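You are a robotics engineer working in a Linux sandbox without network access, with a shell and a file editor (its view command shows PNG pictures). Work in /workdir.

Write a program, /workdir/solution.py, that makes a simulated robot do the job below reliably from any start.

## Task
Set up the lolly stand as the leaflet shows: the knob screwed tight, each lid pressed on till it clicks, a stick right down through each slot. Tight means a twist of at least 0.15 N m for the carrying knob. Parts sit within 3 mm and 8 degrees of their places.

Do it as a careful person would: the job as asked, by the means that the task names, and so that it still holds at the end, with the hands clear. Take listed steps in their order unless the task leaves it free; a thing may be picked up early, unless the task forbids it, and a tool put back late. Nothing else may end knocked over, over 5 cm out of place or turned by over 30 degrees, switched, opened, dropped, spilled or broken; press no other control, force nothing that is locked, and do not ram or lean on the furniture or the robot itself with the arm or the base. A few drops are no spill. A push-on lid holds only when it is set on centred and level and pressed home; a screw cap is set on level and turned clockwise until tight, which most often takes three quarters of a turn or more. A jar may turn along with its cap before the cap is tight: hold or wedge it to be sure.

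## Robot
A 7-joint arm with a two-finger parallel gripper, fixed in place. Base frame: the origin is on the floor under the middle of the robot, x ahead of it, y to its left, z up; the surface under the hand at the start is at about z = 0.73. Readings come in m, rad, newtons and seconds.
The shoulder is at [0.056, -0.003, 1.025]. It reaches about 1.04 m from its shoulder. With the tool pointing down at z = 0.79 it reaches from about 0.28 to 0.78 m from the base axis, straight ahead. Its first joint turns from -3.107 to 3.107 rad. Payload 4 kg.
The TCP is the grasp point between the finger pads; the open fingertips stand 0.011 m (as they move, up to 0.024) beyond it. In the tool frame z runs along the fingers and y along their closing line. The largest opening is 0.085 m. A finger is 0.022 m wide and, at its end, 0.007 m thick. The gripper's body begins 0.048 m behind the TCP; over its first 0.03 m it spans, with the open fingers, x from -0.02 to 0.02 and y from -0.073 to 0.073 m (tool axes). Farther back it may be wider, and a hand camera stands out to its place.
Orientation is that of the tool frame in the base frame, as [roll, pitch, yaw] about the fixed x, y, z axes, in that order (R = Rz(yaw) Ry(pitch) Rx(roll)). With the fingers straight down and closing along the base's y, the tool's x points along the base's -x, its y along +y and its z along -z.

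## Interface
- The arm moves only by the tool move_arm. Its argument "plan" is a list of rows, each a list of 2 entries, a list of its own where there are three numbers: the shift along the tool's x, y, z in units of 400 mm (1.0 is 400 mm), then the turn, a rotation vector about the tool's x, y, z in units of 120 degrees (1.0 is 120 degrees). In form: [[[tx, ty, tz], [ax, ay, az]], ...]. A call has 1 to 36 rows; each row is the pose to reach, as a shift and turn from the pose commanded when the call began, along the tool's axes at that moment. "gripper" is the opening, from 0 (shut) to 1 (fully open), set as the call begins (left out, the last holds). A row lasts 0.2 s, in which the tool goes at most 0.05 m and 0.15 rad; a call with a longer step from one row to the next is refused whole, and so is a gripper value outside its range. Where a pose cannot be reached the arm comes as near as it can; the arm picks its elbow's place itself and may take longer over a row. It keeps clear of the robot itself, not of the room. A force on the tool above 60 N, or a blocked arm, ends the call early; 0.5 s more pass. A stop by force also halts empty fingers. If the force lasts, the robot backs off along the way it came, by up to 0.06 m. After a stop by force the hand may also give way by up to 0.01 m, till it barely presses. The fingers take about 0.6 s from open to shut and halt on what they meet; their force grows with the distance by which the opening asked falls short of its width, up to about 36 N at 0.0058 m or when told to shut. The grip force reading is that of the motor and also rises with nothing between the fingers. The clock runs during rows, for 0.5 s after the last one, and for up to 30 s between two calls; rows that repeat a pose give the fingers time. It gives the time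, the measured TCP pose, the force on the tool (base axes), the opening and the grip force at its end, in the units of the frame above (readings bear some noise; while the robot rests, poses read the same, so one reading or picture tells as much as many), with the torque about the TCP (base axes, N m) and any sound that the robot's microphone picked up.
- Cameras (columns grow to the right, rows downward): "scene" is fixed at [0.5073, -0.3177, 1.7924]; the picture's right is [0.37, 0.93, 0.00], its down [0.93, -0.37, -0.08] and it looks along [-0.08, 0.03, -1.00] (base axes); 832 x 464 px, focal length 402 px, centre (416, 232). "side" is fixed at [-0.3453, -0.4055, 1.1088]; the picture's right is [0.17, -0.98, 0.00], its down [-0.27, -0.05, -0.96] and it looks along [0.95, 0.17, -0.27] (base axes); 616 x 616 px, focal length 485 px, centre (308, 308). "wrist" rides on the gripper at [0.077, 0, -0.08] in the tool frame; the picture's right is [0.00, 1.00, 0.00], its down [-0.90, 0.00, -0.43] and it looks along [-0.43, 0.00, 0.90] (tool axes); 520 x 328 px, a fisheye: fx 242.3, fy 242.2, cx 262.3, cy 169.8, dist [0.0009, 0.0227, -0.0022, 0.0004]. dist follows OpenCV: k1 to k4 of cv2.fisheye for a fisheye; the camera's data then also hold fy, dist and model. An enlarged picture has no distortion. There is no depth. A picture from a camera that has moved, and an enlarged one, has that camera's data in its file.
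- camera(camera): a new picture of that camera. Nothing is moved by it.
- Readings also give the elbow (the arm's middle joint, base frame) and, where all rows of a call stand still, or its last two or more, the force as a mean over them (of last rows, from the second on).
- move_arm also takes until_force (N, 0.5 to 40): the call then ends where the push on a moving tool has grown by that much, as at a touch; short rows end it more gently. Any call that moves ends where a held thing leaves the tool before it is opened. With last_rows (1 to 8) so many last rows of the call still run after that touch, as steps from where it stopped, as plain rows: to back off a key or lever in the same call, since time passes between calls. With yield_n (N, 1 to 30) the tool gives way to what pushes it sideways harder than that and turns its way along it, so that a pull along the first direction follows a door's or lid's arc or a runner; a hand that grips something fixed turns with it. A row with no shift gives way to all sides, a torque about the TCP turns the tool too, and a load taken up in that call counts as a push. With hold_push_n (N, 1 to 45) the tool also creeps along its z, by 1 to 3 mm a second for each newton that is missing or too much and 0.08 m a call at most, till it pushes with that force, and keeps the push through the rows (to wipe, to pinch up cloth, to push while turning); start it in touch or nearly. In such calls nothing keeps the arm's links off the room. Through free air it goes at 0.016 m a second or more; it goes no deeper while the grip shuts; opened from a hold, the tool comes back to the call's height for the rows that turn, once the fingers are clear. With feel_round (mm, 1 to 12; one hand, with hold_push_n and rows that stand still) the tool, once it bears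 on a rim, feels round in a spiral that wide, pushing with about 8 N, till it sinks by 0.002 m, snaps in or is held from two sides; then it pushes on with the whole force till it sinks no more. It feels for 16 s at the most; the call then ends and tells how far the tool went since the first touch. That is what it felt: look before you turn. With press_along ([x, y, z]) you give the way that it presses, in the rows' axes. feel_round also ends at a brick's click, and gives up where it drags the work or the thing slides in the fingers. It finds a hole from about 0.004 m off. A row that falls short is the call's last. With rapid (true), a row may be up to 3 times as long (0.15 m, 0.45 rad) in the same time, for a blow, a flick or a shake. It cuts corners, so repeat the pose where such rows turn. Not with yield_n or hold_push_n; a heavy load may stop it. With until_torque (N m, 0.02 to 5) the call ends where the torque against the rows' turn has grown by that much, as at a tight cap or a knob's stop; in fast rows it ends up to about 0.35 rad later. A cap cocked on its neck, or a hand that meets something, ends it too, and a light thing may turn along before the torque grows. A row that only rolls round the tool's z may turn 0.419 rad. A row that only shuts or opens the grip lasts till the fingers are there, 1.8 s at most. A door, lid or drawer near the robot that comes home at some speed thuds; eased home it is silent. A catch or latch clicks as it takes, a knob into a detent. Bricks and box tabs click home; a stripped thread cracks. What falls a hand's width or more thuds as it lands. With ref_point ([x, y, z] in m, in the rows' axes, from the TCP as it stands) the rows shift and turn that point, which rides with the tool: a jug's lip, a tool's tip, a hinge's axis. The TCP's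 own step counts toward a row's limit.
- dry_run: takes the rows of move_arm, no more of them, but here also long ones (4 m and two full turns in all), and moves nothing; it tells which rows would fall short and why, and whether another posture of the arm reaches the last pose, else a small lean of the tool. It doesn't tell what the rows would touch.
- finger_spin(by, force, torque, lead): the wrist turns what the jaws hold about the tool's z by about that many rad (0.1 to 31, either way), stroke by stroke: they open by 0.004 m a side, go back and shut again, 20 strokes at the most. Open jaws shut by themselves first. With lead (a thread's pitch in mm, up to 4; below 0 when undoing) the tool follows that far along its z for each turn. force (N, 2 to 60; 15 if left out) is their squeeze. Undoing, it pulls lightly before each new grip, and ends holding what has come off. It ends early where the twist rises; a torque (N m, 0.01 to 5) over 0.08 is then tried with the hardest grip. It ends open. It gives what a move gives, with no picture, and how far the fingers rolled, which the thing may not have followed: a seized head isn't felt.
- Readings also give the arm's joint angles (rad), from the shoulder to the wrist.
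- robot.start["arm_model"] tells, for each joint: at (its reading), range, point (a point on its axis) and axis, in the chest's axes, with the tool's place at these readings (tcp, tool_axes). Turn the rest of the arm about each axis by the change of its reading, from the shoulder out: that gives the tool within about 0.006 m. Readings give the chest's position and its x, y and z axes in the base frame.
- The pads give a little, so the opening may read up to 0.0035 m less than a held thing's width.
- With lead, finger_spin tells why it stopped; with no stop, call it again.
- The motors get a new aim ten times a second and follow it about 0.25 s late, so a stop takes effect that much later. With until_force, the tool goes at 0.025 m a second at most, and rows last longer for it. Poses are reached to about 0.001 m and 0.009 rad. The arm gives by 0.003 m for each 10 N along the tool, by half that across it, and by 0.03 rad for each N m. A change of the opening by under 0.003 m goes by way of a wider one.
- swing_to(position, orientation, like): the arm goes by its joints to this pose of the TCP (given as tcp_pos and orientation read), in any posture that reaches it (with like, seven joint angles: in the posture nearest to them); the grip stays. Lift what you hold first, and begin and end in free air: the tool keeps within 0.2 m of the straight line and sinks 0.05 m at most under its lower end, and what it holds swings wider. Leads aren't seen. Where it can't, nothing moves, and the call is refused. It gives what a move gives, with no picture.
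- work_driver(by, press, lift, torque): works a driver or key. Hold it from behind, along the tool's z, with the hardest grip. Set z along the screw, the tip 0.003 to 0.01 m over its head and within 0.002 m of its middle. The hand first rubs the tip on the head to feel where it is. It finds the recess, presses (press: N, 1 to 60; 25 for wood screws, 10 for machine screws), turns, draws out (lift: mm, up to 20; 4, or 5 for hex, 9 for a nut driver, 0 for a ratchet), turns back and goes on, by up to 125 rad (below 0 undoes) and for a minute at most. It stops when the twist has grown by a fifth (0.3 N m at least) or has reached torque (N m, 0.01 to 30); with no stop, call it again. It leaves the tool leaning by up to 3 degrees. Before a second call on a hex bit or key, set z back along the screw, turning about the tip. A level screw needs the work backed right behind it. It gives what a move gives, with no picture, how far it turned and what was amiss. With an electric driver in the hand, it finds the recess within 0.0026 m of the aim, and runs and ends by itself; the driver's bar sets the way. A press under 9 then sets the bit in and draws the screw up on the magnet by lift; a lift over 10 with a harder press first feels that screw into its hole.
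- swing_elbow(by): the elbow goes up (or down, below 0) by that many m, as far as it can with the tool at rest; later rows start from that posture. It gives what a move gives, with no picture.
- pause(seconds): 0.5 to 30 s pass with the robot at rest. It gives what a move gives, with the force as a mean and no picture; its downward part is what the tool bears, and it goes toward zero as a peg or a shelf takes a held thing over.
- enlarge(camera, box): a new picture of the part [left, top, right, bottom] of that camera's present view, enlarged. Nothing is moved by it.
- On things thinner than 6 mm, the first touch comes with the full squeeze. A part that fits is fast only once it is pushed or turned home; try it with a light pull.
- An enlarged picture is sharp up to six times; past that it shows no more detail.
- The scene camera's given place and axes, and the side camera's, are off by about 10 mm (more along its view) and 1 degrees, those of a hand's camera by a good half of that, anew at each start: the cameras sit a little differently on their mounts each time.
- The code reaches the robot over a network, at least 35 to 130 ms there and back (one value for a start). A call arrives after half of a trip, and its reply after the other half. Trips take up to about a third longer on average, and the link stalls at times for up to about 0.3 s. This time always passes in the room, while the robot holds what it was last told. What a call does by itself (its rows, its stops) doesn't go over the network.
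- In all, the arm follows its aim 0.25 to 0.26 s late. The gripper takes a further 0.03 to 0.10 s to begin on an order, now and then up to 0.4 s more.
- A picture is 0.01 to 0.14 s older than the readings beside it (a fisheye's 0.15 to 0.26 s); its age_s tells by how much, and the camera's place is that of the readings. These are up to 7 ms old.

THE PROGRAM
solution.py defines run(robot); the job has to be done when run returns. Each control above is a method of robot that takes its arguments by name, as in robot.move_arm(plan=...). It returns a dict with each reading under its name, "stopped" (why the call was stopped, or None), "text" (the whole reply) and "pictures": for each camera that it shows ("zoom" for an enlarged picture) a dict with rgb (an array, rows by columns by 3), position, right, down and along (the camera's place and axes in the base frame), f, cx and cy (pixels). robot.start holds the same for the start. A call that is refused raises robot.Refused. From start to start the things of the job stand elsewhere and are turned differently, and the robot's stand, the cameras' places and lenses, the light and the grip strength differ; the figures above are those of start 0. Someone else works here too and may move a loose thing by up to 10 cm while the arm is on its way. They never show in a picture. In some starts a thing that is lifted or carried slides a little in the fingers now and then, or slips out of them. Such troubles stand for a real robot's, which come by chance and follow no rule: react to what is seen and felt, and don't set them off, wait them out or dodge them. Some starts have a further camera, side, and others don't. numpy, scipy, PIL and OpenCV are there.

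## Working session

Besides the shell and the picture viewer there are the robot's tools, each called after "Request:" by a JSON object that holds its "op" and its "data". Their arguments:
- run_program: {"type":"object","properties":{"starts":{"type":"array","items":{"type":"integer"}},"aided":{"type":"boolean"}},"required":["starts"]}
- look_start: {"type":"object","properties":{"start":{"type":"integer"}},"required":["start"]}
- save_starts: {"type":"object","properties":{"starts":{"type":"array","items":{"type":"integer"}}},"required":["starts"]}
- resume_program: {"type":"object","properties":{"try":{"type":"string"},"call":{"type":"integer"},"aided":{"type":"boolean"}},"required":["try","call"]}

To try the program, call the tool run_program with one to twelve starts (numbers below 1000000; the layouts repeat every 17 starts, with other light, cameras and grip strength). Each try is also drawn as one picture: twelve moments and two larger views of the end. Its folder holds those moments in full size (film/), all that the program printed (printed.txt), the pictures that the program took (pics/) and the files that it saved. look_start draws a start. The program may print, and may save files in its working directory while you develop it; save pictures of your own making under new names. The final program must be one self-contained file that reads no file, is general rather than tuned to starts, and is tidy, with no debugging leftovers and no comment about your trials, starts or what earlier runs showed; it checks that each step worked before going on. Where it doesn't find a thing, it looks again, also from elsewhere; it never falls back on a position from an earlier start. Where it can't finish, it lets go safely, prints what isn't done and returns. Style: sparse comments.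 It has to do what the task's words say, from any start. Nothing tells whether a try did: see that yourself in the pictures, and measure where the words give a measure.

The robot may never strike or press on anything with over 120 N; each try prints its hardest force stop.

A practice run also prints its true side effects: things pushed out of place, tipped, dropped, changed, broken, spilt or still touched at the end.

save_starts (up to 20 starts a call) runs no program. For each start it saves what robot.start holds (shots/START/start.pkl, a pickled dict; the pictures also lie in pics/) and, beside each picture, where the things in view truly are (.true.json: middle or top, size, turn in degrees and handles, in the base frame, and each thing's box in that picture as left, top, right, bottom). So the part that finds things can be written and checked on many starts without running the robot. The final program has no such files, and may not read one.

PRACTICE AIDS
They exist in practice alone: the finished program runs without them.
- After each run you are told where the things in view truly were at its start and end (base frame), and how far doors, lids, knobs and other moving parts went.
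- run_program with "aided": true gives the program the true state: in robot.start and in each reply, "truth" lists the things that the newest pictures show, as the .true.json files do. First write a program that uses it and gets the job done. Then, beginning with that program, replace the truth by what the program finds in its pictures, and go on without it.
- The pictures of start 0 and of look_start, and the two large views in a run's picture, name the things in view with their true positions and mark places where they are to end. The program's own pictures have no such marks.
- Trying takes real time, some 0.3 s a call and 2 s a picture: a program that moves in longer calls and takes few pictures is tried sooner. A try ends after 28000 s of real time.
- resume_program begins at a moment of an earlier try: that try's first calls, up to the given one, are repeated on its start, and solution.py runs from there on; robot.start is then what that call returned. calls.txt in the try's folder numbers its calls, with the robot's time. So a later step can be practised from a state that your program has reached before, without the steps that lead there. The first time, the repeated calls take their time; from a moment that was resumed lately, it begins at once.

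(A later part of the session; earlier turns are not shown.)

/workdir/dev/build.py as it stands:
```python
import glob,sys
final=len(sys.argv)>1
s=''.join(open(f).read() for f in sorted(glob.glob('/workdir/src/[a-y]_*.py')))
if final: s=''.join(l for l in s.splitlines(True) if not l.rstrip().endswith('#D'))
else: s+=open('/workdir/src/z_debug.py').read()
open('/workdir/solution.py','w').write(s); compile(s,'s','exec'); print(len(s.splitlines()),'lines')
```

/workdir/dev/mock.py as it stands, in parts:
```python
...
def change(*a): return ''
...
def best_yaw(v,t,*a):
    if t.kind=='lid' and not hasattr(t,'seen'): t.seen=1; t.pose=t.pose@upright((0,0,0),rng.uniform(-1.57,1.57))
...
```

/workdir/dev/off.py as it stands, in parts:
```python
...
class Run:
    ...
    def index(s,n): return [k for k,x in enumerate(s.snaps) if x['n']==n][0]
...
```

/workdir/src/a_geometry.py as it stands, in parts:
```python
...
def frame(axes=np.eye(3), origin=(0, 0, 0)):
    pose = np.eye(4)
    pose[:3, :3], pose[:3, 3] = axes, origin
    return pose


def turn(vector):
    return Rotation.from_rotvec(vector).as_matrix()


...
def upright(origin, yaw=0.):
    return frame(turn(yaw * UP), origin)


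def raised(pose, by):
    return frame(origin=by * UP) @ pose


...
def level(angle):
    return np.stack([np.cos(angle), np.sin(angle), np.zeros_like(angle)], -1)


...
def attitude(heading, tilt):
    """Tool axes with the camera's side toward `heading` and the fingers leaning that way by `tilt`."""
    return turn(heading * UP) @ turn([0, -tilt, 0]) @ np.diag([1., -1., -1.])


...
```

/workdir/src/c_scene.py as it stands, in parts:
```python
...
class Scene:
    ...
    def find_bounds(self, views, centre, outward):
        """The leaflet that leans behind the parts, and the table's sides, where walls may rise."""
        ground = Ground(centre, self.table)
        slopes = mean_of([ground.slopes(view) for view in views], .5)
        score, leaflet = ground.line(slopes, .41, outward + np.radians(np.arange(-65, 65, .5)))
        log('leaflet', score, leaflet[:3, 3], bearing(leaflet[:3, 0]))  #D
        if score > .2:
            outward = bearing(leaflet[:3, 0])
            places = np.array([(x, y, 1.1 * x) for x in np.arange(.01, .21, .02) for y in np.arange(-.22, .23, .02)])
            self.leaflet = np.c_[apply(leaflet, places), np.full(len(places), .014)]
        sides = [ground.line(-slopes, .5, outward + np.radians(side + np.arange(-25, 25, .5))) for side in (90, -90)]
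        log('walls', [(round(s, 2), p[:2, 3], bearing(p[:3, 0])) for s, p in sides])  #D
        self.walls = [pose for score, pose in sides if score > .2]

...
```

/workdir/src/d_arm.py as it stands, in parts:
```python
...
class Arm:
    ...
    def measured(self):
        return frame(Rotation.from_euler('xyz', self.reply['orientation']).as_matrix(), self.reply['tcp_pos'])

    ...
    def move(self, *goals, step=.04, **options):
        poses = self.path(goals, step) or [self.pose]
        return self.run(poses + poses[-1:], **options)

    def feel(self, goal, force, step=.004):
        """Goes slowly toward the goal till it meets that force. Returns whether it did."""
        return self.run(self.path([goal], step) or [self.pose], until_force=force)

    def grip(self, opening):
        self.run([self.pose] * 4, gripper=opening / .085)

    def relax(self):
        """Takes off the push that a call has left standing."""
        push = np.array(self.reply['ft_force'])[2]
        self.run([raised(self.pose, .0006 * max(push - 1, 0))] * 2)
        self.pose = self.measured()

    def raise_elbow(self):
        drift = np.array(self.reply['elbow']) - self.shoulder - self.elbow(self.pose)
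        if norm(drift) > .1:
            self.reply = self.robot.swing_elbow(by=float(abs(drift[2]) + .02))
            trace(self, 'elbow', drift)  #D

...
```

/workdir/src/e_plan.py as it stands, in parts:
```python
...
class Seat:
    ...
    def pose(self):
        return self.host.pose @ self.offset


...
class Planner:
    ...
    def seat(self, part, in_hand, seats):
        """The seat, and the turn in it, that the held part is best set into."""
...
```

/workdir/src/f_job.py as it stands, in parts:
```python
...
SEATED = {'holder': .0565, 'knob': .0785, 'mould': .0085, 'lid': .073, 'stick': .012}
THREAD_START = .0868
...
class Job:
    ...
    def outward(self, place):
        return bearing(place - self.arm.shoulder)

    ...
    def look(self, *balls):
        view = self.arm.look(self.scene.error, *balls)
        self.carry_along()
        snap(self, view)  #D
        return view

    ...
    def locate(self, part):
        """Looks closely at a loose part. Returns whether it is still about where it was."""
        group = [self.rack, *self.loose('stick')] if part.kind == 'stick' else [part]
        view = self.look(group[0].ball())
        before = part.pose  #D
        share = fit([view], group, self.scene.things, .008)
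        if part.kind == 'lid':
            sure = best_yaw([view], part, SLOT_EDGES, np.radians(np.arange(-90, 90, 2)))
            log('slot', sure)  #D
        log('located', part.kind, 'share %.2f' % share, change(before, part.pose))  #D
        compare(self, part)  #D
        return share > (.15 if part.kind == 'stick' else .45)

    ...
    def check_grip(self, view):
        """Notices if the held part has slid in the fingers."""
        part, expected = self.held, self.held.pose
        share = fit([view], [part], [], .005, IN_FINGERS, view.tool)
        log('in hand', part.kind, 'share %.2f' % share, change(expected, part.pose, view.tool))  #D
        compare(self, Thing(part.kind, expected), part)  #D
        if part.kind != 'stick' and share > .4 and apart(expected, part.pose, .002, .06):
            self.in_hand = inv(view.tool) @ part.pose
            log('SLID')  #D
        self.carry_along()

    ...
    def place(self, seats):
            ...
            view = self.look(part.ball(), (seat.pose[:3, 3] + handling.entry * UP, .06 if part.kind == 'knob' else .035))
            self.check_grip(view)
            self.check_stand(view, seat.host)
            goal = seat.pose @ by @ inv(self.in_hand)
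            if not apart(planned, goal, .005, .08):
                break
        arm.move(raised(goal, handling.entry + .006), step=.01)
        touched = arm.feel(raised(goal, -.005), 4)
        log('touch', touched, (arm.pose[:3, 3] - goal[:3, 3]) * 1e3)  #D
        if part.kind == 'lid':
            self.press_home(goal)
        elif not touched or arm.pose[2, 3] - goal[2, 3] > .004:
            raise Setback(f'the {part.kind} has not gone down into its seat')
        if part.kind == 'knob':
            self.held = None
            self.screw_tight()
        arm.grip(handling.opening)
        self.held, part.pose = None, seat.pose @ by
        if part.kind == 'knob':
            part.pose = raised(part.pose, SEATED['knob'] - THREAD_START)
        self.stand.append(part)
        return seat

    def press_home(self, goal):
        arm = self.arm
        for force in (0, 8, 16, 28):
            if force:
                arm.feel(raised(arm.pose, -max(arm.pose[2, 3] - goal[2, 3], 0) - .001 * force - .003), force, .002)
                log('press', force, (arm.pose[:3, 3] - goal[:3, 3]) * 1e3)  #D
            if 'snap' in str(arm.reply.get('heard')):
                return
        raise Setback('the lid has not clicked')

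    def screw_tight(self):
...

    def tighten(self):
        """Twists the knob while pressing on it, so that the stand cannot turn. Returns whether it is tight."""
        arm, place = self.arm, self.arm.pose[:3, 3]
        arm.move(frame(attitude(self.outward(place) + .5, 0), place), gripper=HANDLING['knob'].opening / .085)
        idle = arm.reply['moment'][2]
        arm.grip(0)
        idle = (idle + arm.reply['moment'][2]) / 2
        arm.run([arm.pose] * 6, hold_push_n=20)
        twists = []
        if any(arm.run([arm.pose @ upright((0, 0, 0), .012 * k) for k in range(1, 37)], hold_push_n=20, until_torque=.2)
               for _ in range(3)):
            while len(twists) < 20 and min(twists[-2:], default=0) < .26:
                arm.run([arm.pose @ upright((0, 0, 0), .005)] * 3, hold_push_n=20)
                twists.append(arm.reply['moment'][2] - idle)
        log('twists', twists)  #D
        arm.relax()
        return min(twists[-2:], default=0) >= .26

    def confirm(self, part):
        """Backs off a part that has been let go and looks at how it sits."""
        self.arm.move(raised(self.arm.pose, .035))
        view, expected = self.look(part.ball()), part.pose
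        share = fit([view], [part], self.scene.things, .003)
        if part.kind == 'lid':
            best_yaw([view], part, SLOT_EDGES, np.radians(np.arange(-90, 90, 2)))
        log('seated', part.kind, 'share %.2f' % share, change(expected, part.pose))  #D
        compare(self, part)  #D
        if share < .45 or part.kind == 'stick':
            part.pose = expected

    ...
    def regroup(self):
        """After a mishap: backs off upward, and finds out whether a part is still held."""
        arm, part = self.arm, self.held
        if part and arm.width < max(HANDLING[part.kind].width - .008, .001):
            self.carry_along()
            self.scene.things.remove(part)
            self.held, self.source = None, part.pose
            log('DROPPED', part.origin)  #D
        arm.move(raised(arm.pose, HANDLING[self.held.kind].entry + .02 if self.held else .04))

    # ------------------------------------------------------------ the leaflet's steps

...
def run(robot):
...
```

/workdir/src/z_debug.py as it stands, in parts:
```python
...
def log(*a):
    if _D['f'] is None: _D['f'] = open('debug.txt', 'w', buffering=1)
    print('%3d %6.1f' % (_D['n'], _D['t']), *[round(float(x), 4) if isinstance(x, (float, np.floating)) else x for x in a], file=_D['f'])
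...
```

```bash
cd /workdir && python - <<'E'
import re
p='src/f_job.py'; s=open(p).read()
a=s.index("    def tighten(self):"); b=s.index("    def confirm(self, part):")
s=s[:a]+'''    def tighten(self):
        """Twists the knob while pressing on it, so that the stand cannot turn. Returns whether it is tight."""
        arm, place = self.arm, self.arm.pose[:3, 3]
        arm.move(frame(attitude(self.outward(place) + .5, 0), place), gripper=HANDLING['knob'].opening / .085)
        arm.grip(0)
        borne = 0
        for torque in (.15, .2, .24, .24, .28, .28):
            arm.run([arm.pose] * 3, hold_push_n=8)
            twisted = arm.reply['moment'][2]
            if arm.run([arm.pose @ upright((0, 0, 0), .015 * k) for k in range(1, 13)], hold_push_n=8, until_torque=torque):
                borne = max(borne, torque + min(twisted, 0))
            elif torque > .24:
                break
        log('borne', borne)  #D
        arm.grip(HANDLING['knob'].opening)
        arm.pose = arm.measured()
        return borne > .19

'''+s[b:]
s=s.replace('''        log('in hand', part.kind, 'share %.2f' % share, change(expected, part.pose, view.tool))  #D
''','''        if part.kind == 'lid':
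            best_yaw([view], part, SLOT_EDGES, np.radians(np.arange(-90, 90, 2)))
        log('in hand', part.kind, 'share %.2f' % share, change(expected, part.pose, view.tool))  #D
''')
s=s.replace('''        log('touch', touched, (arm.pose[:3, 3] - goal[:3, 3]) * 1e3)  #D
''','''        log('touch', touched, (arm.pose[:3, 3] - goal[:3, 3]) * 1e3)  #D
        if part.kind in ('holder', 'mould') and arm.pose[2, 3] - goal[2, 3] > .004:
            self.wiggle()
            touched = arm.feel(raised(goal, -.005), 4)
            log('touch again', touched, (arm.pose[:3, 3] - goal[:3, 3]) * 1e3)  #D
''')
s=s.replace('''    def press_home(self, goal):''','''    def wiggle(self):
        """Stirs and turns the held part a little under a light push, so that it finds its way in."""
        middle = raised(self.arm.pose @ self.in_hand, -.002)
        phases = np.linspace(0, 4 * np.pi, 17)
        self.arm.run([middle @ upright(.0015 * np.sin(phase / 4) * level(phase), .09 * np.sin(phase / 2)) @ inv(self.in_hand)
                      for phase in phases])

    def press_home(self, goal):''')
s=s.replace('''        if part.kind == 'knob':
            self.held = None
            self.screw_tight()
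        arm.grip(handling.opening)
        self.held, part.pose = None, seat.pose @ by
        if part.kind == 'knob':
            part.pose = raised(part.pose, SEATED['knob'] - THREAD_START)
        self.stand.append(part)
''','''        self.held, part.pose = None, seat.pose @ by
        self.stand.append(part)
        if part.kind == 'knob':
            self.screw_tight()
            part.pose = raised(part.pose, SEATED['knob'] - THREAD_START)
        else:
            arm.grip(handling.opening)
''')
s=s.replace('''            log('DROPPED', part.origin)  #D
''','''            log('DROPPED', part.origin)  #D
            self.look()  #D
            log([(t['name'], t['centre'], t['tilt']) for t in self.robot.camera(camera='scene').get('truth', []) if part.kind in t['name']])  #D
''')
open(p,'w').write(s)
p='src/d_arm.py'; s=open(p).read()
a=s.index("    def relax(self):"); b=s.index("    def raise_elbow(self):")
s=s[:a]+s[b:]
open(p,'w').write(s)
p='src/c_scene.py'; s=open(p).read()
s=s.replace("for score, pose in sides if score > .2]","for score, pose in sides if score > .3]").replace("        if score > .2:\n            outward","        if score > .3:\n            outward")
open(p,'w').write(s)
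E
python dev/build.py
```

```text
1379 lines
```

Request:
{"op": "run_program", "data": {"starts": [34,35,36,37,38,39,40,41,42,43,44,45], "aided": true}}

```text
start 34: the program ran to its end; ended at 571 s after 226 calls; force stops 0; side effects: none; picture: runs/014_start34/film.png
truly, at the start (base frame, m): lolly stand base middle [0.598, -0.36, 0.777], turned -137.0 degrees; ring holder middle [0.831, -0.265, 0.741], turned -105.0 degrees; lolly mould middle [0.415, -0.345, 0.767], turned -107.0 degrees; lolly stick middle [0.521, -0.53, 0.795], turned -35.0 degrees; lolly mould middle [0.223, -0.395, 0.767], turned 147.0 degrees; lolly stick middle [0.502, -0.557, 0.795], turned -35.0 degrees; lolly mould middle [0.273, -0.314, 0.767], turned -64.0 degrees; lolly stick middle [0.483, -0.585, 0.795], turned -35.0 degrees; lolly mould middle [0.459, -0.445, 0.767], turned 38.0 degrees; lolly stick middle [0.466, -0.609, 0.795], turned -35.0 degrees; lolly mould middle [0.307, -0.416, 0.767], turned 17.0 degrees; lolly stick middle [0.446, -0.637, 0.795], turned -35.0 degrees; lolly mould middle [0.339, -0.562, 0.767], turned -49.0 degrees; lolly stick middle [0.429, -0.662, 0.795], turned -35.0 degrees; carrying knob middle [0.524, -0.162, 0.759], turned -2.0 degrees; mould lid middle [0.655, -0.131, 0.741], turned 100.0 degrees
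truly, at the end (base frame, m): lolly stand base middle [0.599, -0.359, 0.777], turned -138.0 degrees; ring holder middle [0.599, -0.359, 0.798], turned -141.0 degrees; lolly mould middle [0.609, -0.419, 0.776], turned -114.0 degrees; lolly stick middle [0.521, -0.53, 0.795], turned -35.0 degrees; lolly mould middle [0.648, -0.319, 0.776], turned -152.0 degrees; lolly stick middle [0.502, -0.557, 0.795], turned -35.0 degrees; lolly mould middle [0.59, -0.298, 0.776], turned -94.0 degrees; lolly stick middle [0.483, -0.585, 0.795], turned -35.0 degrees; lolly mould middle [0.552, -0.397, 0.776], turned -13.0 degrees; lolly stick middle [0.466, -0.609, 0.795], turned -35.0 degrees; lolly mould middle [0.355, -0.41, 0.749], turned 51.0 degrees; lolly stick middle [0.446, -0.637, 0.795], turned -35.0 degrees; lolly mould middle [0.541, -0.338, 0.776], turned -24.0 degrees; lolly stick middle [0.429, -0.662, 0.795], turned -35.0 degrees; carrying knob middle [0.599, -0.359, 0.838], turned -29.0 degrees; mould lid middle [0.655, -0.131, 0.741], turned 100.0 degrees
Stopped: a mould is nowhere to be seen standing.
Not fitted: 1 x mould, 6 x lid, 6 x stick.

start 35: the program ran to its end; ended at 479 s after 148 calls; force stops 0; side effects: none; picture: runs/014_start35/film.png
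truly, at the start (base frame, m): lolly stand base middle [0.615, 0.023, 0.777], turned -90.0 degrees; ring holder middle [0.725, 0.25, 0.741], turned -60.0 degrees; lolly mould middle [0.451, -0.222, 0.767], turned -119.0 degrees; lolly stick middle [0.727, -0.104, 0.795], turned -5.0 degrees; lolly mould middle [0.736, -0.025, 0.767], turned 9.0 degrees; lolly stick middle [0.724, -0.136, 0.795], turned -5.0 degrees; lolly mould middle [0.689, -0.349, 0.767], turned -178.0 degrees; lolly stick middle [0.721, -0.17, 0.795], turned -5.0 degrees; lolly mould middle [0.502, -0.145, 0.767], turned -165.0 degrees; lolly stick middle [0.718, -0.2, 0.795], turned -5.0 degrees; lolly mould middle [0.587, -0.196, 0.767], turned 72.0 degrees; lolly stick middle [0.715, -0.234, 0.795], turned -5.0 degrees; lolly mould middle [0.803, -0.305, 0.767], turned -67.0 degrees; lolly stick middle [0.712, -0.264, 0.795], turned -5.0 degrees; carrying knob middle [0.381, -0.053, 0.759], turned -146.0 degrees; mould lid middle [0.474, 0.273, 0.741], turned 92.0 degrees
truly, at the end (base frame, m): lolly stand base middle [0.613, 0.025, 0.777], turned -90.0 degrees; ring holder middle [0.613, 0.025, 0.798], turned -87.0 degrees; lolly mould middle [0.451, -0.222, 0.767], turned -119.0 degrees; lolly stick middle [0.727, -0.104, 0.795], turned -5.0 degrees; lolly mould middle [0.736, -0.025, 0.767], turned 9.0 degrees; lolly stick middle [0.724, -0.136, 0.795], turned -5.0 degrees; lolly mould middle [0.689, -0.349, 0.767], turned -178.0 degrees; lolly stick middle [0.721, -0.17, 0.795], turned -5.0 degrees; lolly mould middle [0.502, -0.145, 0.767], turned -165.0 degrees; lolly stick middle [0.718, -0.2, 0.795], turned -5.0 degrees; lolly mould middle [0.587, -0.196, 0.767], turned 72.0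 degrees; lolly stick middle [0.715, -0.234, 0.795], turned -5.0 degrees; lolly mould middle [0.802, -0.302, 0.767], turned -67.0 degrees; lolly stick middle [0.712, -0.264, 0.795], turned -5.0 degrees; carrying knob middle [0.613, 0.025, 0.838], turned -149.0 degrees; mould lid middle [0.474, 0.273, 0.741], turned 92.0 degrees
Stopped: the mould has not gone down into its seat.
Not fitted: 6 x mould, 6 x lid, 6 x stick.

start 36: the program ran to its end; ended at 764 s after 322 calls; force stops 0; side effects: none; picture: runs/014_start36/film.png
truly, at the start (base frame, m): lolly stand base middle [0.637, -0.01, 0.777], turned 176.0 degrees; ring holder middle [0.732, 0.24, 0.741], turned -54.0 degrees; lolly mould middle [0.548, -0.149, 0.767], turned 12.0 degrees; lolly stick middle [0.742, -0.148, 0.795], turned -5.0 degrees; lolly mould middle [0.422, -0.09, 0.767], turned 128.0 degrees; lolly stick middle [0.739, -0.18, 0.795], turned -5.0 degrees; lolly mould middle [0.643, -0.171, 0.767], turned -29.0 degrees; lolly stick middle [0.735, -0.214, 0.795], turned -5.0 degrees; lolly mould middle [0.429, -0.349, 0.767], turned -96.0 degrees; lolly stick middle [0.733, -0.243, 0.795], turned -5.0 degrees; lolly mould middle [0.54, -0.215, 0.767], turned -94.0 degrees; lolly stick middle [0.729, -0.278, 0.795], turned -5.0 degrees; lolly mould middle [0.441, -0.274, 0.767], turned 169.0 degrees; lolly stick middle [0.727, -0.307, 0.795], turned -5.0 degrees; carrying knob middle [0.441, 0.054, 0.759], turned -140.0 degrees; mould lid middle [0.498, 0.294, 0.741], turned 3.0 degrees
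truly, at the end (base frame, m): lolly stand base middle [0.637, -0.008, 0.777], turned 174.0 degrees; ring holder middle [0.637, -0.008, 0.798], turned -63.0 degrees; lolly mould middle [0.609, 0.048, 0.776], turned -37.0 degrees; lolly stick middle [0.665, -0.064, 0.799], turned -3.0 degrees; lolly mould middle [0.574, -0.005, 0.776], turned 141.0 degrees; lolly stick middle [0.669, 0.044, 0.799], turned -3.0 degrees; lolly mould middle [0.699, -0.012, 0.776], turned -15.0 degrees; lolly stick middle [0.608, 0.048, 0.799], turned -1.0 degrees; lolly mould middle [0.603, -0.061, 0.776], turned 7.0 degrees; lolly stick middle [0.573, -0.005, 0.799], turned -3.0 degrees; lolly mould middle [0.67, 0.044, 0.776], turned 16.0 degrees; lolly stick middle [0.603, -0.061, 0.799], turned -3.0 degrees; lolly mould middle [0.665, -0.064, 0.776], turned 152.0 degrees; lolly stick middle [0.7, -0.012, 0.799], turned 0.0 degrees; carrying knob middle [0.637, -0.008, 0.838], turned -164.0 degrees; mould lid middle [0.665, -0.064, 0.814], turned -3.0 degrees
The lolly stand is set up.

start 37: the program ran to its end; ended at 748 s after 322 calls; force stops 0; side effects: none; picture: runs/014_start37/film.png
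truly, at the start (base frame, m): lolly stand base middle [0.671, 0.107, 0.777], turned -87.0 degrees; ring holder middle [0.735, 0.348, 0.741], turned -60.0 degrees; lolly mould middle [0.486, 0.137, 0.767], turned -85.0 degrees; lolly stick middle [0.725, -0.061, 0.795], turned -1.0 degrees; lolly mould middle [0.839, -0.227, 0.767], turned -14.0 degrees; lolly stick middle [0.724, -0.093, 0.795], turned -1.0 degrees; lolly mould middle [0.398, -0.125, 0.767], turned 34.0 degrees; lolly stick middle [0.724, -0.127, 0.795], turned -1.0 degrees; lolly mould middle [0.529, -0.055, 0.767], turned 119.0 degrees; lolly stick middle [0.724, -0.157, 0.795], turned -1.0 degrees; lolly mould middle [0.54, 0.025, 0.767], turned -154.0 degrees; lolly stick middle [0.723, -0.191, 0.795], turned -1.0 degrees; lolly mould middle [0.584, -0.153, 0.767], turned -94.0 degrees; lolly stick middle [0.723, -0.221, 0.795], turned -1.0 degrees; carrying knob middle [0.418, 0.095, 0.759], turned -21.0 degrees; mould lid middle [0.487, 0.442, 0.741], turned -176.0 degrees
truly, at the end (base frame, m): lolly stand base middle [0.673, 0.108, 0.777], turned -87.0 degrees; ring holder middle [0.673, 0.108, 0.798], turned -85.0 degrees; lolly mould middle [0.728, 0.082, 0.776], turned -96.0 degrees; lolly stick middle [0.725, 0.143, 0.799], turned 34.0 degrees; lolly mould middle [0.617, 0.135, 0.776], turned 5.0 degrees; lolly stick middle [0.727, 0.082, 0.799], turned 35.0 degrees; lolly mould middle [0.667, 0.169, 0.776], turned 107.0 degrees; lolly stick middle [0.667, 0.169, 0.799], turned 35.0 degrees; lolly mould middle [0.725, 0.143, 0.776], turned 158.0 degrees; lolly stick middle [0.677, 0.048, 0.799], turned 35.0 degrees; lolly mould middle [0.621, 0.073, 0.776], turned -134.0 degrees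; lolly stick middle [0.62, 0.072, 0.799], turned 33.0 degrees; lolly mould middle [0.677, 0.047, 0.776], turned -126.0 degrees; lolly stick middle [0.617, 0.134, 0.799], turned 38.0 degrees; carrying knob middle [0.673, 0.108, 0.838], turned -38.0 degrees; mould lid middle [0.617, 0.135, 0.814], turned -142.0 degrees
The lolly stand is set up.

start 38: the program ran to its end; ended at 750 s after 322 calls; force stops 0; side effects: none; picture: runs/014_start38/film.png
truly, at the start (base frame, m): lolly stand base middle [0.639, 0.005, 0.777], turned -109.0 degrees; ring holder middle [0.725, 0.258, 0.741], turned -60.0 degrees; lolly mould middle [0.587, -0.176, 0.767], turned 35.0 degrees; lolly stick middle [0.725, -0.139, 0.795], turned 0.0 degrees; lolly mould middle [0.422, -0.062, 0.767], turned -58.0 degrees; lolly stick middle [0.725, -0.171, 0.795], turned 0.0 degrees; lolly mould middle [0.451, -0.198, 0.767], turned 101.0 degrees; lolly stick middle [0.725, -0.205, 0.795], turned 0.0 degrees; lolly mould middle [0.525, -0.286, 0.767], turned -149.0 degrees; lolly stick middle [0.725, -0.235, 0.795], turned 0.0 degrees; lolly mould middle [0.875, -0.272, 0.767], turned 43.0 degrees; lolly stick middle [0.725, -0.269, 0.795], turned 0.0 degrees; lolly mould middle [0.608, -0.313, 0.767], turned 14.0 degrees; lolly stick middle [0.725, -0.299, 0.795], turned 0.0 degrees; carrying knob middle [0.472, 0.073, 0.759], turned -114.0 degrees; mould lid middle [0.443, 0.314, 0.741], turned 113.0 degrees
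truly, at the end (base frame, m): lolly stand base middle [0.64, 0.005, 0.777], turned -110.0 degrees; ring holder middle [0.64, 0.005, 0.798], turned -106.0 degrees; lolly mould middle [0.596, 0.05, 0.776], turned -5.0 degrees; lolly stick middle [0.657, 0.063, 0.799], turned 14.0 degrees; lolly mould middle [0.699, 0.02, 0.776], turned -49.0 degrees; lolly stick middle [0.683, -0.04, 0.799], turned 14.0 degrees; lolly mould middle [0.683, -0.039, 0.776], turned 86.0 degrees; lolly stick middle [0.622, -0.054, 0.799], turned 13.0 degrees; lolly mould middle [0.657, 0.064, 0.776], turned -45.0 degrees; lolly stick middle [0.578, -0.011, 0.799], turned 15.0 degrees; lolly mould middle [0.623, -0.054, 0.776], turned 57.0 degrees; lolly stick middle [0.698, 0.02, 0.799], turned 15.0 degrees; lolly mould middle [0.579, -0.01, 0.776], turned 48.0 degrees; lolly stick middle [0.597, 0.05, 0.799], turned 15.0 degrees; carrying knob middle [0.64, 0.005, 0.838], turned -136.0 degrees; mould lid middle [0.579, -0.01, 0.814], turned -168.0 degrees
The lolly stand is set up.

start 39: the program ran to its end; ended at 741 s after 319 calls; force stops 0; side effects: none; picture: runs/014_start39/film.png
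truly, at the start (base frame, m): lolly stand base middle [0.635, 0.009, 0.777], turned -9.0 degrees; ring holder middle [0.727, 0.246, 0.741], turned -57.0 degrees; lolly mould middle [0.582, -0.136, 0.767], turned -55.0 degrees; lolly stick middle [0.713, -0.169, 0.795], turned 1.0 degrees; lolly mould middle [0.407, -0.216, 0.767], turned 11.0 degrees; lolly stick middle [0.713, -0.201, 0.795], turned 1.0 degrees; lolly mould middle [0.521, -0.226, 0.767], turned -104.0 degrees; lolly stick middle [0.714, -0.235, 0.795], turned 1.0 degrees; lolly mould middle [0.469, 0.026, 0.767], turned 171.0 degrees; lolly stick middle [0.715, -0.265, 0.795], turned 1.0 degrees; lolly mould middle [0.844, -0.305, 0.767], turned 105.0 degrees; lolly stick middle [0.715, -0.299, 0.795], turned 1.0 degrees; lolly mould middle [0.388, -0.075, 0.767], turned -165.0 degrees; lolly stick middle [0.716, -0.329, 0.795], turned 1.0 degrees; carrying knob middle [0.401, 0.033, 0.759], turned -171.0 degrees; mould lid middle [0.321, 0.234, 0.741], turned -159.0 degrees
truly, at the end (base frame, m): lolly stand base middle [0.635, 0.009, 0.777], turned -11.0 degrees; ring holder middle [0.635, 0.009, 0.798], turned -66.0 degrees; lolly mould middle [0.661, -0.048, 0.776], turned -113.0 degrees; lolly stick middle [0.672, 0.059, 0.799], turned -3.0 degrees; lolly mould middle [0.672, 0.06, 0.776], turned 105.0 degrees; lolly stick middle [0.609, 0.065, 0.799], turned -4.0 degrees; lolly mould middle [0.61, 0.065, 0.776], turned -147.0 degrees; lolly stick middle [0.695, 0.002, 0.799], turned -3.0 degrees; lolly mould middle [0.696, 0.003, 0.776], turned 174.0 degrees; lolly stick middle [0.601, -0.041, 0.799], turned -5.0 degrees; lolly mould middle [0.6, -0.041, 0.776], turned 151.0 degrees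; lolly stick middle [0.661, -0.049, 0.799], turned -5.0 degrees; lolly mould middle [0.574, 0.016, 0.776], turned -149.0 degrees; lolly stick middle [0.573, 0.016, 0.799], turned -7.0 degrees; carrying knob middle [0.635, 0.009, 0.838], turned 169.0 degrees; mould lid middle [0.696, 0.003, 0.814], turned 177.0 degrees
The lolly stand is set up.

start 40: the program ran to its end; ended at 796 s after 344 calls; force stops 0; side effects: none; picture: runs/014_start40/film.png
truly, at the start (base frame, m): lolly stand base middle [0.628, 0.327, 0.777], turned -3.0 degrees; ring holder middle [0.731, 0.553, 0.741], turned -60.0 degrees; lolly mould middle [0.364, 0.24, 0.767], turned 130.0 degrees; lolly stick middle [0.751, 0.18, 0.795], turned -9.0 degrees; lolly mould middle [0.628, -0.026, 0.767], turned 92.0 degrees; lolly stick middle [0.747, 0.148, 0.795], turned -9.0 degrees; lolly mould middle [0.55, 0.114, 0.767], turned -121.0 degrees; lolly stick middle [0.741, 0.114, 0.795], turned -9.0 degrees; lolly mould middle [0.442, 0.294, 0.767], turned 36.0 degrees; lolly stick middle [0.737, 0.085, 0.795], turned -9.0 degrees; lolly mould middle [0.805, -0.074, 0.767], turned 87.0 degrees; lolly stick middle [0.732, 0.051, 0.795], turned -9.0 degrees; lolly mould middle [0.648, 0.144, 0.767], turned -57.0 degrees; lolly stick middle [0.728, 0.022, 0.795], turned -9.0 degrees; carrying knob middle [0.372, 0.348, 0.759], turned -175.0 degrees; mould lid middle [0.344, 0.57, 0.741], turned -22.0 degrees
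truly, at the end (base frame, m): lolly stand base middle [0.625, 0.326, 0.777], turned -3.0 degrees; ring holder middle [0.626, 0.326, 0.798], turned -119.0 degrees; lolly mould middle [0.594, 0.379, 0.776], turned 168.0 degrees; lolly stick middle [0.595, 0.273, 0.799], turned 0.0 degrees; lolly mould middle [0.657, 0.274, 0.776], turned 66.0 degrees; lolly stick middle [0.564, 0.326, 0.799], turned 3.0 degrees; lolly mould middle [0.655, 0.379, 0.776], turned -104.0 degrees; lolly stick middle [0.593, 0.379, 0.799], turned 1.0 degrees; lolly mould middle [0.687, 0.325, 0.776], turned 3.0 degrees; lolly stick middle [0.736, 0.08, 0.795], turned -8.0 degrees; lolly mould middle [0.595, 0.273, 0.776], turned 121.0 degrees; lolly stick middle [0.657, 0.272, 0.799], turned 2.0 degrees; lolly mould middle [0.563, 0.326, 0.776], turned -64.0 degrees; lolly stick middle [0.688, 0.326, 0.799], turned 0.0 degrees; carrying knob middle [0.625, 0.326, 0.838], turned -172.0 degrees; mould lid middle [0.594, 0.379, 0.814], turned -179.0 degrees
Stopped: no stick is left.
Not fitted: 1 x stick.

start 41: the program ran to its end; ended at 780 s after 331 calls; force stops 0; side effects: none; picture: runs/014_start41/film.png
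truly, at the start (base frame, m): lolly stand base middle [0.682, 0.216, 0.777], turned -96.0 degrees; ring holder middle [0.73, 0.448, 0.741], turned -59.0 degrees; lolly mould middle [0.556, 0.093, 0.767], turned 172.0 degrees; lolly stick middle [0.725, 0.061, 0.795], turned 0.0 degrees; lolly mould middle [0.651, 0.03, 0.767], turned 115.0 degrees; lolly stick middle [0.725, 0.029, 0.795], turned 0.0 degrees; lolly mould middle [0.453, 0.129, 0.767], turned 177.0 degrees; lolly stick middle [0.725, -0.005, 0.795], turned 0.0 degrees; lolly mould middle [0.421, 0.259, 0.767], turned 118.0 degrees; lolly stick middle [0.725, -0.035, 0.795], turned 0.0 degrees; lolly mould middle [0.548, -0.09, 0.767], turned -75.0 degrees; lolly stick middle [0.725, -0.069, 0.795], turned 0.0 degrees; lolly mould middle [0.632, -0.081, 0.767], turned -119.0 degrees; lolly stick middle [0.725, -0.099, 0.795], turned 0.0 degrees; carrying knob middle [0.497, 0.25, 0.759], turned -175.0 degrees; mould lid middle [0.378, 0.509, 0.741], turned -31.0 degrees
truly, at the end (base frame, m): lolly stand base middle [0.683, 0.216, 0.777], turned -96.0 degrees; ring holder middle [0.683, 0.216, 0.798], turned -93.0 degrees; lolly mould middle [0.738, 0.245, 0.776], turned -169.0 degrees; lolly stick middle [0.738, 0.245, 0.799], turned 28.0 degrees; lolly mould middle [0.628, 0.189, 0.776], turned 133.0 degrees; lolly stick middle [0.632, 0.249, 0.799], turned 27.0 degrees; lolly mould middle [0.68, 0.156, 0.776], turned 119.0 degrees; lolly stick middle [0.629, 0.189, 0.799], turned 27.0 degrees; lolly mould middle [0.687, 0.277, 0.776], turned 138.0 degrees; lolly stick middle [0.68, 0.156, 0.799], turned 25.0 degrees; lolly mould middle [0.735, 0.181, 0.776], turned -70.0 degrees; lolly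 stick middle [0.735, 0.181, 0.799], turned 27.0 degrees; lolly mould middle [0.631, 0.25, 0.776], turned -145.0 degrees; lolly stick middle [0.686, 0.277, 0.799], turned 27.0 degrees; carrying knob middle [0.683, 0.216, 0.838], turned 153.0 degrees; mould lid middle [0.687, 0.277, 0.814], turned 27.0 degrees
The lolly stand is set up.

start 42: the program ran to its end; ended at 752 s after 319 calls; force stops 0; side effects: none; picture: runs/014_start42/film.png
truly, at the start (base frame, m): lolly stand base middle [0.558, 0.154, 0.777], turned 161.0 degrees; ring holder middle [0.732, 0.396, 0.741], turned -57.0 degrees; lolly mould middle [0.347, 0.093, 0.767], turned 65.0 degrees; lolly stick middle [0.698, -0.014, 0.795], turned 7.0 degrees; lolly mould middle [0.407, 0.236, 0.767], turned -1.0 degrees; lolly stick middle [0.701, -0.046, 0.795], turned 7.0 degrees; lolly mould middle [0.614, -0.09, 0.767], turned -2.0 degrees; lolly stick middle [0.706, -0.08, 0.795], turned 7.0 degrees; lolly mould middle [0.699, 0.157, 0.767], turned 20.0 degrees; lolly stick middle [0.709, -0.109, 0.795], turned 7.0 degrees; lolly mould middle [0.435, -0.068, 0.767], turned 34.0 degrees; lolly stick middle [0.713, -0.143, 0.795], turned 7.0 degrees; lolly mould middle [0.523, -0.107, 0.767], turned -80.0 degrees; lolly stick middle [0.717, -0.173, 0.795], turned 7.0 degrees; carrying knob middle [0.349, 0.269, 0.759], turned 78.0 degrees; mould lid middle [0.336, 0.357, 0.741], turned 87.0 degrees
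truly, at the end (base frame, m): lolly stand base middle [0.558, 0.156, 0.777], turned 159.0 degrees; ring holder middle [0.558, 0.156, 0.798], turned -81.0 degrees; lolly mould middle [0.615, 0.133, 0.776], turned 66.0 degrees; lolly stick middle [0.616, 0.133, 0.799], turned 39.0 degrees; lolly mould middle [0.548, 0.217, 0.776], turned -120.0 degrees; lolly stick middle [0.548, 0.216, 0.799], turned 39.0 degrees; lolly mould middle [0.607, 0.195, 0.776], turned 44.0 degrees; lolly stick middle [0.501, 0.178, 0.799], turned 39.0 degrees; lolly mould middle [0.509, 0.116, 0.776], turned 22.0 degrees; lolly stick middle [0.566, 0.093, 0.799], turned 37.0 degrees; lolly mould middle [0.5, 0.178, 0.776], turned 12.0 degrees; lolly stick middle [0.509, 0.116, 0.799], turned 40.0 degrees; lolly mould middle [0.566, 0.094, 0.776], turned 36.0 degrees; lolly stick middle [0.607, 0.195, 0.799], turned 38.0 degrees; carrying knob middle [0.558, 0.156, 0.838], turned 82.0 degrees; mould lid middle [0.607, 0.195, 0.814], turned 38.0 degrees
The lolly stand is set up.

start 43: the program ran to its end; ended at 739 s after 326 calls; force stops 0; side effects: none; picture: runs/014_start43/film.png
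truly, at the start (base frame, m): lolly stand base middle [0.613, 0.173, 0.777], turned -85.0 degrees; ring holder middle [0.729, 0.394, 0.741], turned -59.0 degrees; lolly mould middle [0.569, 0.012, 0.767], turned 44.0 degrees; lolly stick middle [0.661, 0.054, 0.795], turned 3.0 degrees; lolly mould middle [0.419, -0.066, 0.767], turned -133.0 degrees; lolly stick middle [0.663, 0.022, 0.795], turned 3.0 degrees; lolly mould middle [0.821, -0.168, 0.767], turned -59.0 degrees; lolly stick middle [0.665, -0.012, 0.795], turned 3.0 degrees; lolly mould middle [0.741, 0.154, 0.767], turned -78.0 degrees; lolly stick middle [0.666, -0.041, 0.795], turned 3.0 degrees; lolly mould middle [0.436, 0.097, 0.767], turned 115.0 degrees; lolly stick middle [0.668, -0.076, 0.795], turned 3.0 degrees; lolly mould middle [0.611, -0.18, 0.767], turned 12.0 degrees; lolly stick middle [0.67, -0.105, 0.795], turned 3.0 degrees; carrying knob middle [0.512, 0.326, 0.759], turned -93.0 degrees; mould lid middle [0.279, 0.409, 0.741], turned 83.0 degrees
truly, at the end (base frame, m): lolly stand base middle [0.613, 0.174, 0.777], turned -86.0 degrees; ring holder middle [0.613, 0.174, 0.798], turned -90.0 degrees; lolly mould middle [0.613, 0.236, 0.776], turned 135.0 degrees; lolly stick middle [0.558, 0.142, 0.799], turned 30.0 degrees; lolly mould middle [0.667, 0.204, 0.776], turned -95.0 degrees; lolly stick middle [0.613, 0.235, 0.799], turned 30.0 degrees; lolly mould middle [0.612, 0.112, 0.776], turned -14.0 degrees; lolly stick middle [0.612, 0.112, 0.799], turned 31.0 degrees; lolly mould middle [0.559, 0.143, 0.776], turned -78.0 degrees; lolly stick middle [0.667, 0.143, 0.799], turned 30.0 degrees; lolly mould middle [0.559, 0.205, 0.776], turned 69.0 degrees; lolly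 stick middle [0.667, 0.203, 0.799], turned 31.0 degrees; lolly mould middle [0.667, 0.143, 0.776], turned 31.0 degrees; lolly stick middle [0.559, 0.205, 0.799], turned 28.0 degrees; carrying knob middle [0.613, 0.174, 0.838], turned -129.0 degrees; mould lid middle [0.559, 0.205, 0.814], turned 28.0 degrees
The lolly stand is set up.

start 44: the program ran to its end; ended at 808 s after 351 calls; force stops 0; side effects: none; picture: runs/014_start44/film.png
truly, at the start (base frame, m): lolly stand base middle [0.667, 0.025, 0.777], turned -164.0 degrees; ring holder middle [0.725, 0.25, 0.741], turned -60.0 degrees; lolly mould middle [0.594, -0.204, 0.767], turned 119.0 degrees; lolly stick middle [0.717, -0.191, 0.795], turned -6.0 degrees; lolly mould middle [0.397, -0.265, 0.767], turned -4.0 degrees; lolly stick middle [0.713, -0.222, 0.795], turned -6.0 degrees; lolly mould middle [0.576, -0.286, 0.767], turned 49.0 degrees; lolly stick middle [0.71, -0.256, 0.795], turned -6.0 degrees; lolly mould middle [0.413, 0.01, 0.767], turned 48.0 degrees; lolly stick middle [0.706, -0.286, 0.795], turned -6.0 degrees; lolly mould middle [0.424, -0.132, 0.767], turned 66.0 degrees; lolly stick middle [0.703, -0.32, 0.795], turned -6.0 degrees; lolly mould middle [0.501, -0.123, 0.767], turned -101.0 degrees; lolly stick middle [0.699, -0.35, 0.795], turned -6.0 degrees; carrying knob middle [0.503, 0.102, 0.759], turned 111.0 degrees; mould lid middle [0.372, 0.236, 0.741], turned 109.0 degrees
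truly, at the end (base frame, m): lolly stand base middle [0.665, 0.025, 0.777], turned -166.0 degrees; ring holder middle [0.665, 0.025, 0.798], turned -50.0 degrees; lolly mould middle [0.626, 0.073, 0.776], turned 100.0 degrees; lolly stick middle [0.714, -0.192, 0.795], turned -6.0 degrees; lolly mould middle [0.725, 0.037, 0.776], turned 60.0 degrees; lolly stick middle [0.71, -0.225, 0.795], turned -7.0 degrees; lolly mould middle [0.685, 0.084, 0.776], turned 103.0 degrees; lolly stick middle [0.643, -0.033, 0.799], turned 15.0 degrees; lolly mould middle [0.605, 0.014, 0.776], turned 47.0 degrees; lolly stick middle [0.605, 0.014, 0.799], turned 10.0 degrees; lolly mould middle [0.705, -0.021, 0.776], turned 84.0 degrees; lolly stick middle [0.725, 0.037, 0.799], turned 9.0 degrees; lolly mould middle [0.643, -0.033, 0.776], turned -8.0 degrees; lolly stick middle [0.626, 0.073, 0.799], turned 11.0 degrees; carrying knob middle [0.665, 0.025, 0.838], turned 88.0 degrees; mould lid middle [0.705, -0.021, 0.814], turned 10.0 degrees
Stopped: there is no room to take the stick to its place.
Not fitted: 2 x stick.

start 45: the program ran to its end; ended at 752 s after 323 calls; force stops 0; side effects: none; picture: runs/014_start45/film.png
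truly, at the start (base frame, m): lolly stand base middle [0.607, 0.034, 0.777], turned 0.0 degrees; ring holder middle [0.741, 0.303, 0.741], turned -62.0 degrees; lolly mould middle [0.736, 0.113, 0.767], turned 96.0 degrees; lolly stick middle [0.736, -0.023, 0.795], turned -1.0 degrees; lolly mould middle [0.609, -0.265, 0.767], turned 136.0 degrees; lolly stick middle [0.736, -0.055, 0.795], turned -1.0 degrees; lolly mould middle [0.468, 0.035, 0.767], turned -68.0 degrees; lolly stick middle [0.735, -0.089, 0.795], turned -1.0 degrees; lolly mould middle [0.425, 0.152, 0.767], turned -127.0 degrees; lolly stick middle [0.734, -0.119, 0.795], turned -1.0 degrees; lolly mould middle [0.612, -0.104, 0.767], turned 170.0 degrees; lolly stick middle [0.733, -0.153, 0.795], turned -1.0 degrees; lolly mould middle [0.478, -0.052, 0.767], turned -69.0 degrees; lolly stick middle [0.732, -0.183, 0.795], turned -1.0 degrees; carrying knob middle [0.402, 0.067, 0.759], turned 149.0 degrees; mould lid middle [0.5, 0.375, 0.741], turned -90.0 degrees
truly, at the end (base frame, m): lolly stand base middle [0.607, 0.034, 0.777], turned 0.0 degrees; ring holder middle [0.607, 0.033, 0.798], turned -58.0 degrees; lolly mould middle [0.669, 0.036, 0.776], turned 93.0 degrees; lolly stick middle [0.578, -0.023, 0.799], turned 4.0 degrees; lolly mould middle [0.545, 0.032, 0.776], turned 160.0 degrees; lolly stick middle [0.573, 0.086, 0.799], turned 3.0 degrees; lolly mould middle [0.635, 0.089, 0.776], turned -13.0 degrees; lolly stick middle [0.635, 0.088, 0.799], turned 5.0 degrees; lolly mould middle [0.579, -0.023, 0.776], turned -89.0 degrees; lolly stick middle [0.64, -0.019, 0.799], turned 2.0 degrees; lolly mould middle [0.64, -0.019, 0.776], turned 119.0 degrees; lolly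 stick middle [0.545, 0.031, 0.799], turned 3.0 degrees; lolly mould middle [0.573, 0.087, 0.776], turned -119.0 degrees; lolly stick middle [0.668, 0.036, 0.799], turned 4.0 degrees; carrying knob middle [0.607, 0.034, 0.838], turned 120.0 degrees; mould lid middle [0.545, 0.032, 0.814], turned 2.0 degrees
The lolly stand is set up.
```

```bash
cd /workdir; for s in 34 35 36 37 38 39 40 41 42 43 44 45; do echo "== $s: $(grep -E 'borne|vs truth base' runs/014_start$s/debug.txt | sed -n '2p' | cut -c10-80) $(grep borne runs/014_start$s/debug.txt | cut -c10-40 | tr '\n' ' ') $(grep calibrated runs/014_start$s/debug.txt | awk '{print $(NF-1)}') $(grep cpu runs/014_start$s/debug.txt | cut -c10-)"; grep -B3 -E "SLID" runs/014_start$s/debug.txt | grep "in hand" | sed -E 's/ +/ /g' | cut -c1-120;  grep -E "SETBACK|DROPPED|again|missing \['|press" runs/014_start$s/debug.txt | sed -E 's/ +/ /g'| cut -c1-150; done
```

```text
== 34: 0    vs truth base [-0.   0.1  0.9] yaw -3.6 tilt 0.0 0 1 borne 0.28  0.7311 8 cpu 47.3543
 39 76.9 in hand holder share 0.92 shift [-1.4 0. 0.2] turn [-0. -4. -0.]
105 370.3 in hand mould share 0.65 shift [-1.4 -0.2 2.2] turn [0. 0.1 0. ]
 36 73.9 touch again True [ 3.044 0.3602 23.0403]
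 36 73.9 SETBACK the holder has not gone down into its seat
 56 101.2 SETBACK the knob has not gone down into its seat
143 436.3 SETBACK stopped in row 9: the held thing left the tool; the commanded pose is now the measured one
143 436.3 DROPPED [ 0.4351 -0.4147 0.8374]
190 512.8 touch again True [ 0.8744 -0.259 3.9058]
== 35: 0    vs truth base [ 0.6  1.1 -1.3] yaw 2.7 tilt 0.0 0 5 borne 0.27  0.729 1 cpu 23.0115
 81 341.8 in hand mould share 0.63 shift [ 2.7 -0.1 -5.6] turn [ 0. -0.6 0. ]
 35 82.5 touch again True [-0.0519 0.5314 0.6453]
 87 355.9 touch again True [ 1.6476 -0.0658 6.7803]
 87 355.9 SETBACK the mould has not gone down into its seat
 94 369.6 touch again True [ 1.393 -0.2121 6.8796]
 94 369.6 SETBACK the mould has not gone down into its seat
101 383.4 touch again True [ 1.3242 -0.3202 6.8789]
101 383.4 SETBACK the mould has not gone down into its seat
108 397.1 touch again True [ 0.9559 -0.4808 6.5783]
108 397.1 SETBACK the mould has not gone down into its seat
115 411.0 touch again True [ 1.2905 -0.1238 6.5781]
115 411.0 SETBACK the mould has not gone down into its seat
122 424.8 touch again True [0.6965 0.0286 6.7777]
122 424.8 SETBACK the mould has not gone down into its seat
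129 438.6 touch again True [ 0.3998 -0.3675 6.577 ]
129 438.6 SETBACK the mould has not gone down into its seat
136 452.4 touch again True [ 0.5006 -0.3043 6.7764]
136 452.4 SETBACK the mould has not gone down into its seat
143 466.1 touch again True [ 0.767 -0.5863 6.7759]
143 466.1 SETBACK the mould has not gone down into its seat
== 36: 6    vs truth base [-0.4 -0.5  0.2] yaw 3.7 tilt 0.0 0 3 borne 0.25  0.7304 5 cpu 66.7715
313 746.9 SETBACK the stick has not gone down into its seat
== 37: 2    vs truth base [0.7 0.5 0.1] yaw 1.6 tilt 0.0 0 1 borne 0.28  0.7304 4 cpu 60.4519
 31 61.4 in hand holder share 0.85 shift [-1.8 -0.3 6.4] turn [ 0.1 -0.2 -0.1]
133 412.0 in hand mould share 0.50 shift [-0.3 0.2 -2.2] turn [-0.1 -0.6 -0. ]
160 459.6 in hand lid share 0.96 shift [ 0.1 -0.1 -0.5] turn [-0.6 -0.5 -4.3]
248 615.9 SETBACK the stick has not gone down into its seat
== 38: 8    vs truth base [ 0.5 -0.3  0.5] yaw 4.7 tilt 0.0 0 8 borne 0.23  0.7308 7 cpu 67.7267
204 548.3 in hand lid share 0.94 shift [-1.1 -0.3 1.2] turn [ 0.1 -1.3 -5.9]
206 550.8 in hand lid share 0.98 shift [ 0.3 -0.2 -0.3] turn [-0.1 0.6 5.5]
== 39: 9    vs truth base [-0.1  0.3  0.8] yaw 3.7 tilt 0.0 0 1 borne 0.22  0.731 4 cpu 66.9258
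220 566.9 in hand lid share 0.96 shift [-0.4 -0.1 0.6] turn [ 1. -1. 3.4]
== 40: 6    vs truth base [-0.6 -0.1 -0. ] yaw 3.7 tilt 0.0 0 7 borne 0.25  0.7302 1 cpu 58.5428
 38 75.5 in hand holder share 0.86 shift [-2. -0.4 2.6] turn [ 0.2 -0.3 -0.2]
 45 88.5 in hand holder share 0.86 shift [-3. -0.1 2.7] turn [ 0.1 -0.3 -0.2]
 62 115.8 in hand knob share 0.87 shift [ 0.7 -0.3 3.2] turn [ 0.1 -0.3 0. ]
113 397.5 in hand mould share 0.64 shift [ 0.6 -0.2 -1.9] turn [ 0.1 -0.4 -0. ]
139 441.6 in hand mould share 0.58 shift [ 0.7 -0.1 -2.7] turn [ 0. -0.8 -0. ]
 35 72.5 touch again True [ 1.2423 1.1863 20.2219]
 35 72.5 SETBACK the holder has not gone down into its seat
 42 85.4 touch again True [-1.2533 0.0517 4.1183]
 42 85.4 SETBACK the holder has not gone down into its seat
 49 98.6 touch again True [0.3424 0.3335 0.0072]
 64 118.9 SETBACK the knob has not gone down into its seat
198 547.7 press 8 [-0.5268 1.6773 -0.024 ]
229 599.5 press 8 [-0.8141 2.0341 0.1875]
260 657.4 press 8 [ 1.2521 -0.3198 0.1354]
299 722.8 SETBACK the stick has not gone down into its seat
314 748.4 SETBACK stopped in row 7: the held thing left the tool; the commanded pose is now the measured one
314 748.4 DROPPED [0.7222 0.1199 0.8549]
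== 41: 2    vs truth base [ 0.  -0.7  0.5] yaw 3.0 tilt 0.0 0 8 borne 0.22  0.7308 4 cpu 60.5614
 47 84.5 SETBACK the knob has not gone down into its seat
211 563.5 press 8 [1.2552 1.4279 0.9826]
212 565.8 press 16 [ 1.3552 1.5279 -1.5174]
243 623.7 press 8 [ 0.6337 0.4623 -0.0151]
309 739.7 SETBACK the stick has not gone down into its seat
== 42: 5    vs truth base [-0.1  0.6  0.6] yaw -0.6 tilt 0.0 0 1 borne 0.24  0.7308 8 cpu 63.4668
220 575.2 in hand lid share 0.98 shift [-0.3 -0. 0.3] turn [-0. -0.6 5.6]
222 579.1 in hand lid share 0.76 shift [ 0.3 0. -0.4] turn [ 0. 0.1 -4. ]
== 43: 1    vs truth base [ 0.2 -0.7  0.4] yaw -4.1 tilt 0.0 0 8 borne 0.25  0.7306 5 cpu 63.1632
173 481.7 in hand lid share 1.00 shift [ 0.2 -0. -0.7] turn [ 0. -0.7 -8.1]
190 512.2 in hand lid share 0.96 shift [ 0.1 -0. -0.5] turn [-0. -0.2 13.9]
304 699.3 SETBACK the stick has not gone down into its seat
== 44: 5    vs truth base [-0.9  1.2  1.6] yaw -4.3 tilt 0.0 0 5 borne 0.24  0.7319 3 cpu 76.0382
158 454.6 in hand mould share 0.52 shift [ 1. 0.1 -3.7] turn [-0. -1. -0.]
174 489.3 in hand lid share 0.89 shift [ 0. -0.2 -0.5] turn [ 1.7 -0.3 3.5]
204 547.6 in hand lid share 0.78 shift [ 0. -0.2 -0.1] turn [ 0. 0.1 -4.6]
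 47 86.5 SETBACK the knob has not gone down into its seat
 52 92.5 SETBACK the knob has not gone down into its seat
 57 98.5 SETBACK the knob has not gone down into its seat
162 465.7 touch again True [-1.102 1.8488 3.9102]
253 633.3 SETBACK the lid cannot be set in as it is held
304 725.0 SETBACK the stick has not gone down into its seat
309 732.8 SETBACK the stick has not gone down into its seat
344 794.4 SETBACK the stick has not gone down into its seat
349 805.5 SETBACK the stick cannot be set in as it is held
== 45: 5    vs truth base [0.4 1.1 0.4] yaw 3.0 tilt 0.0 0 9 borne 0.24  0.7307 1 cpu 63.7006
314 735.5 SETBACK the stick has not gone down into its seat
```

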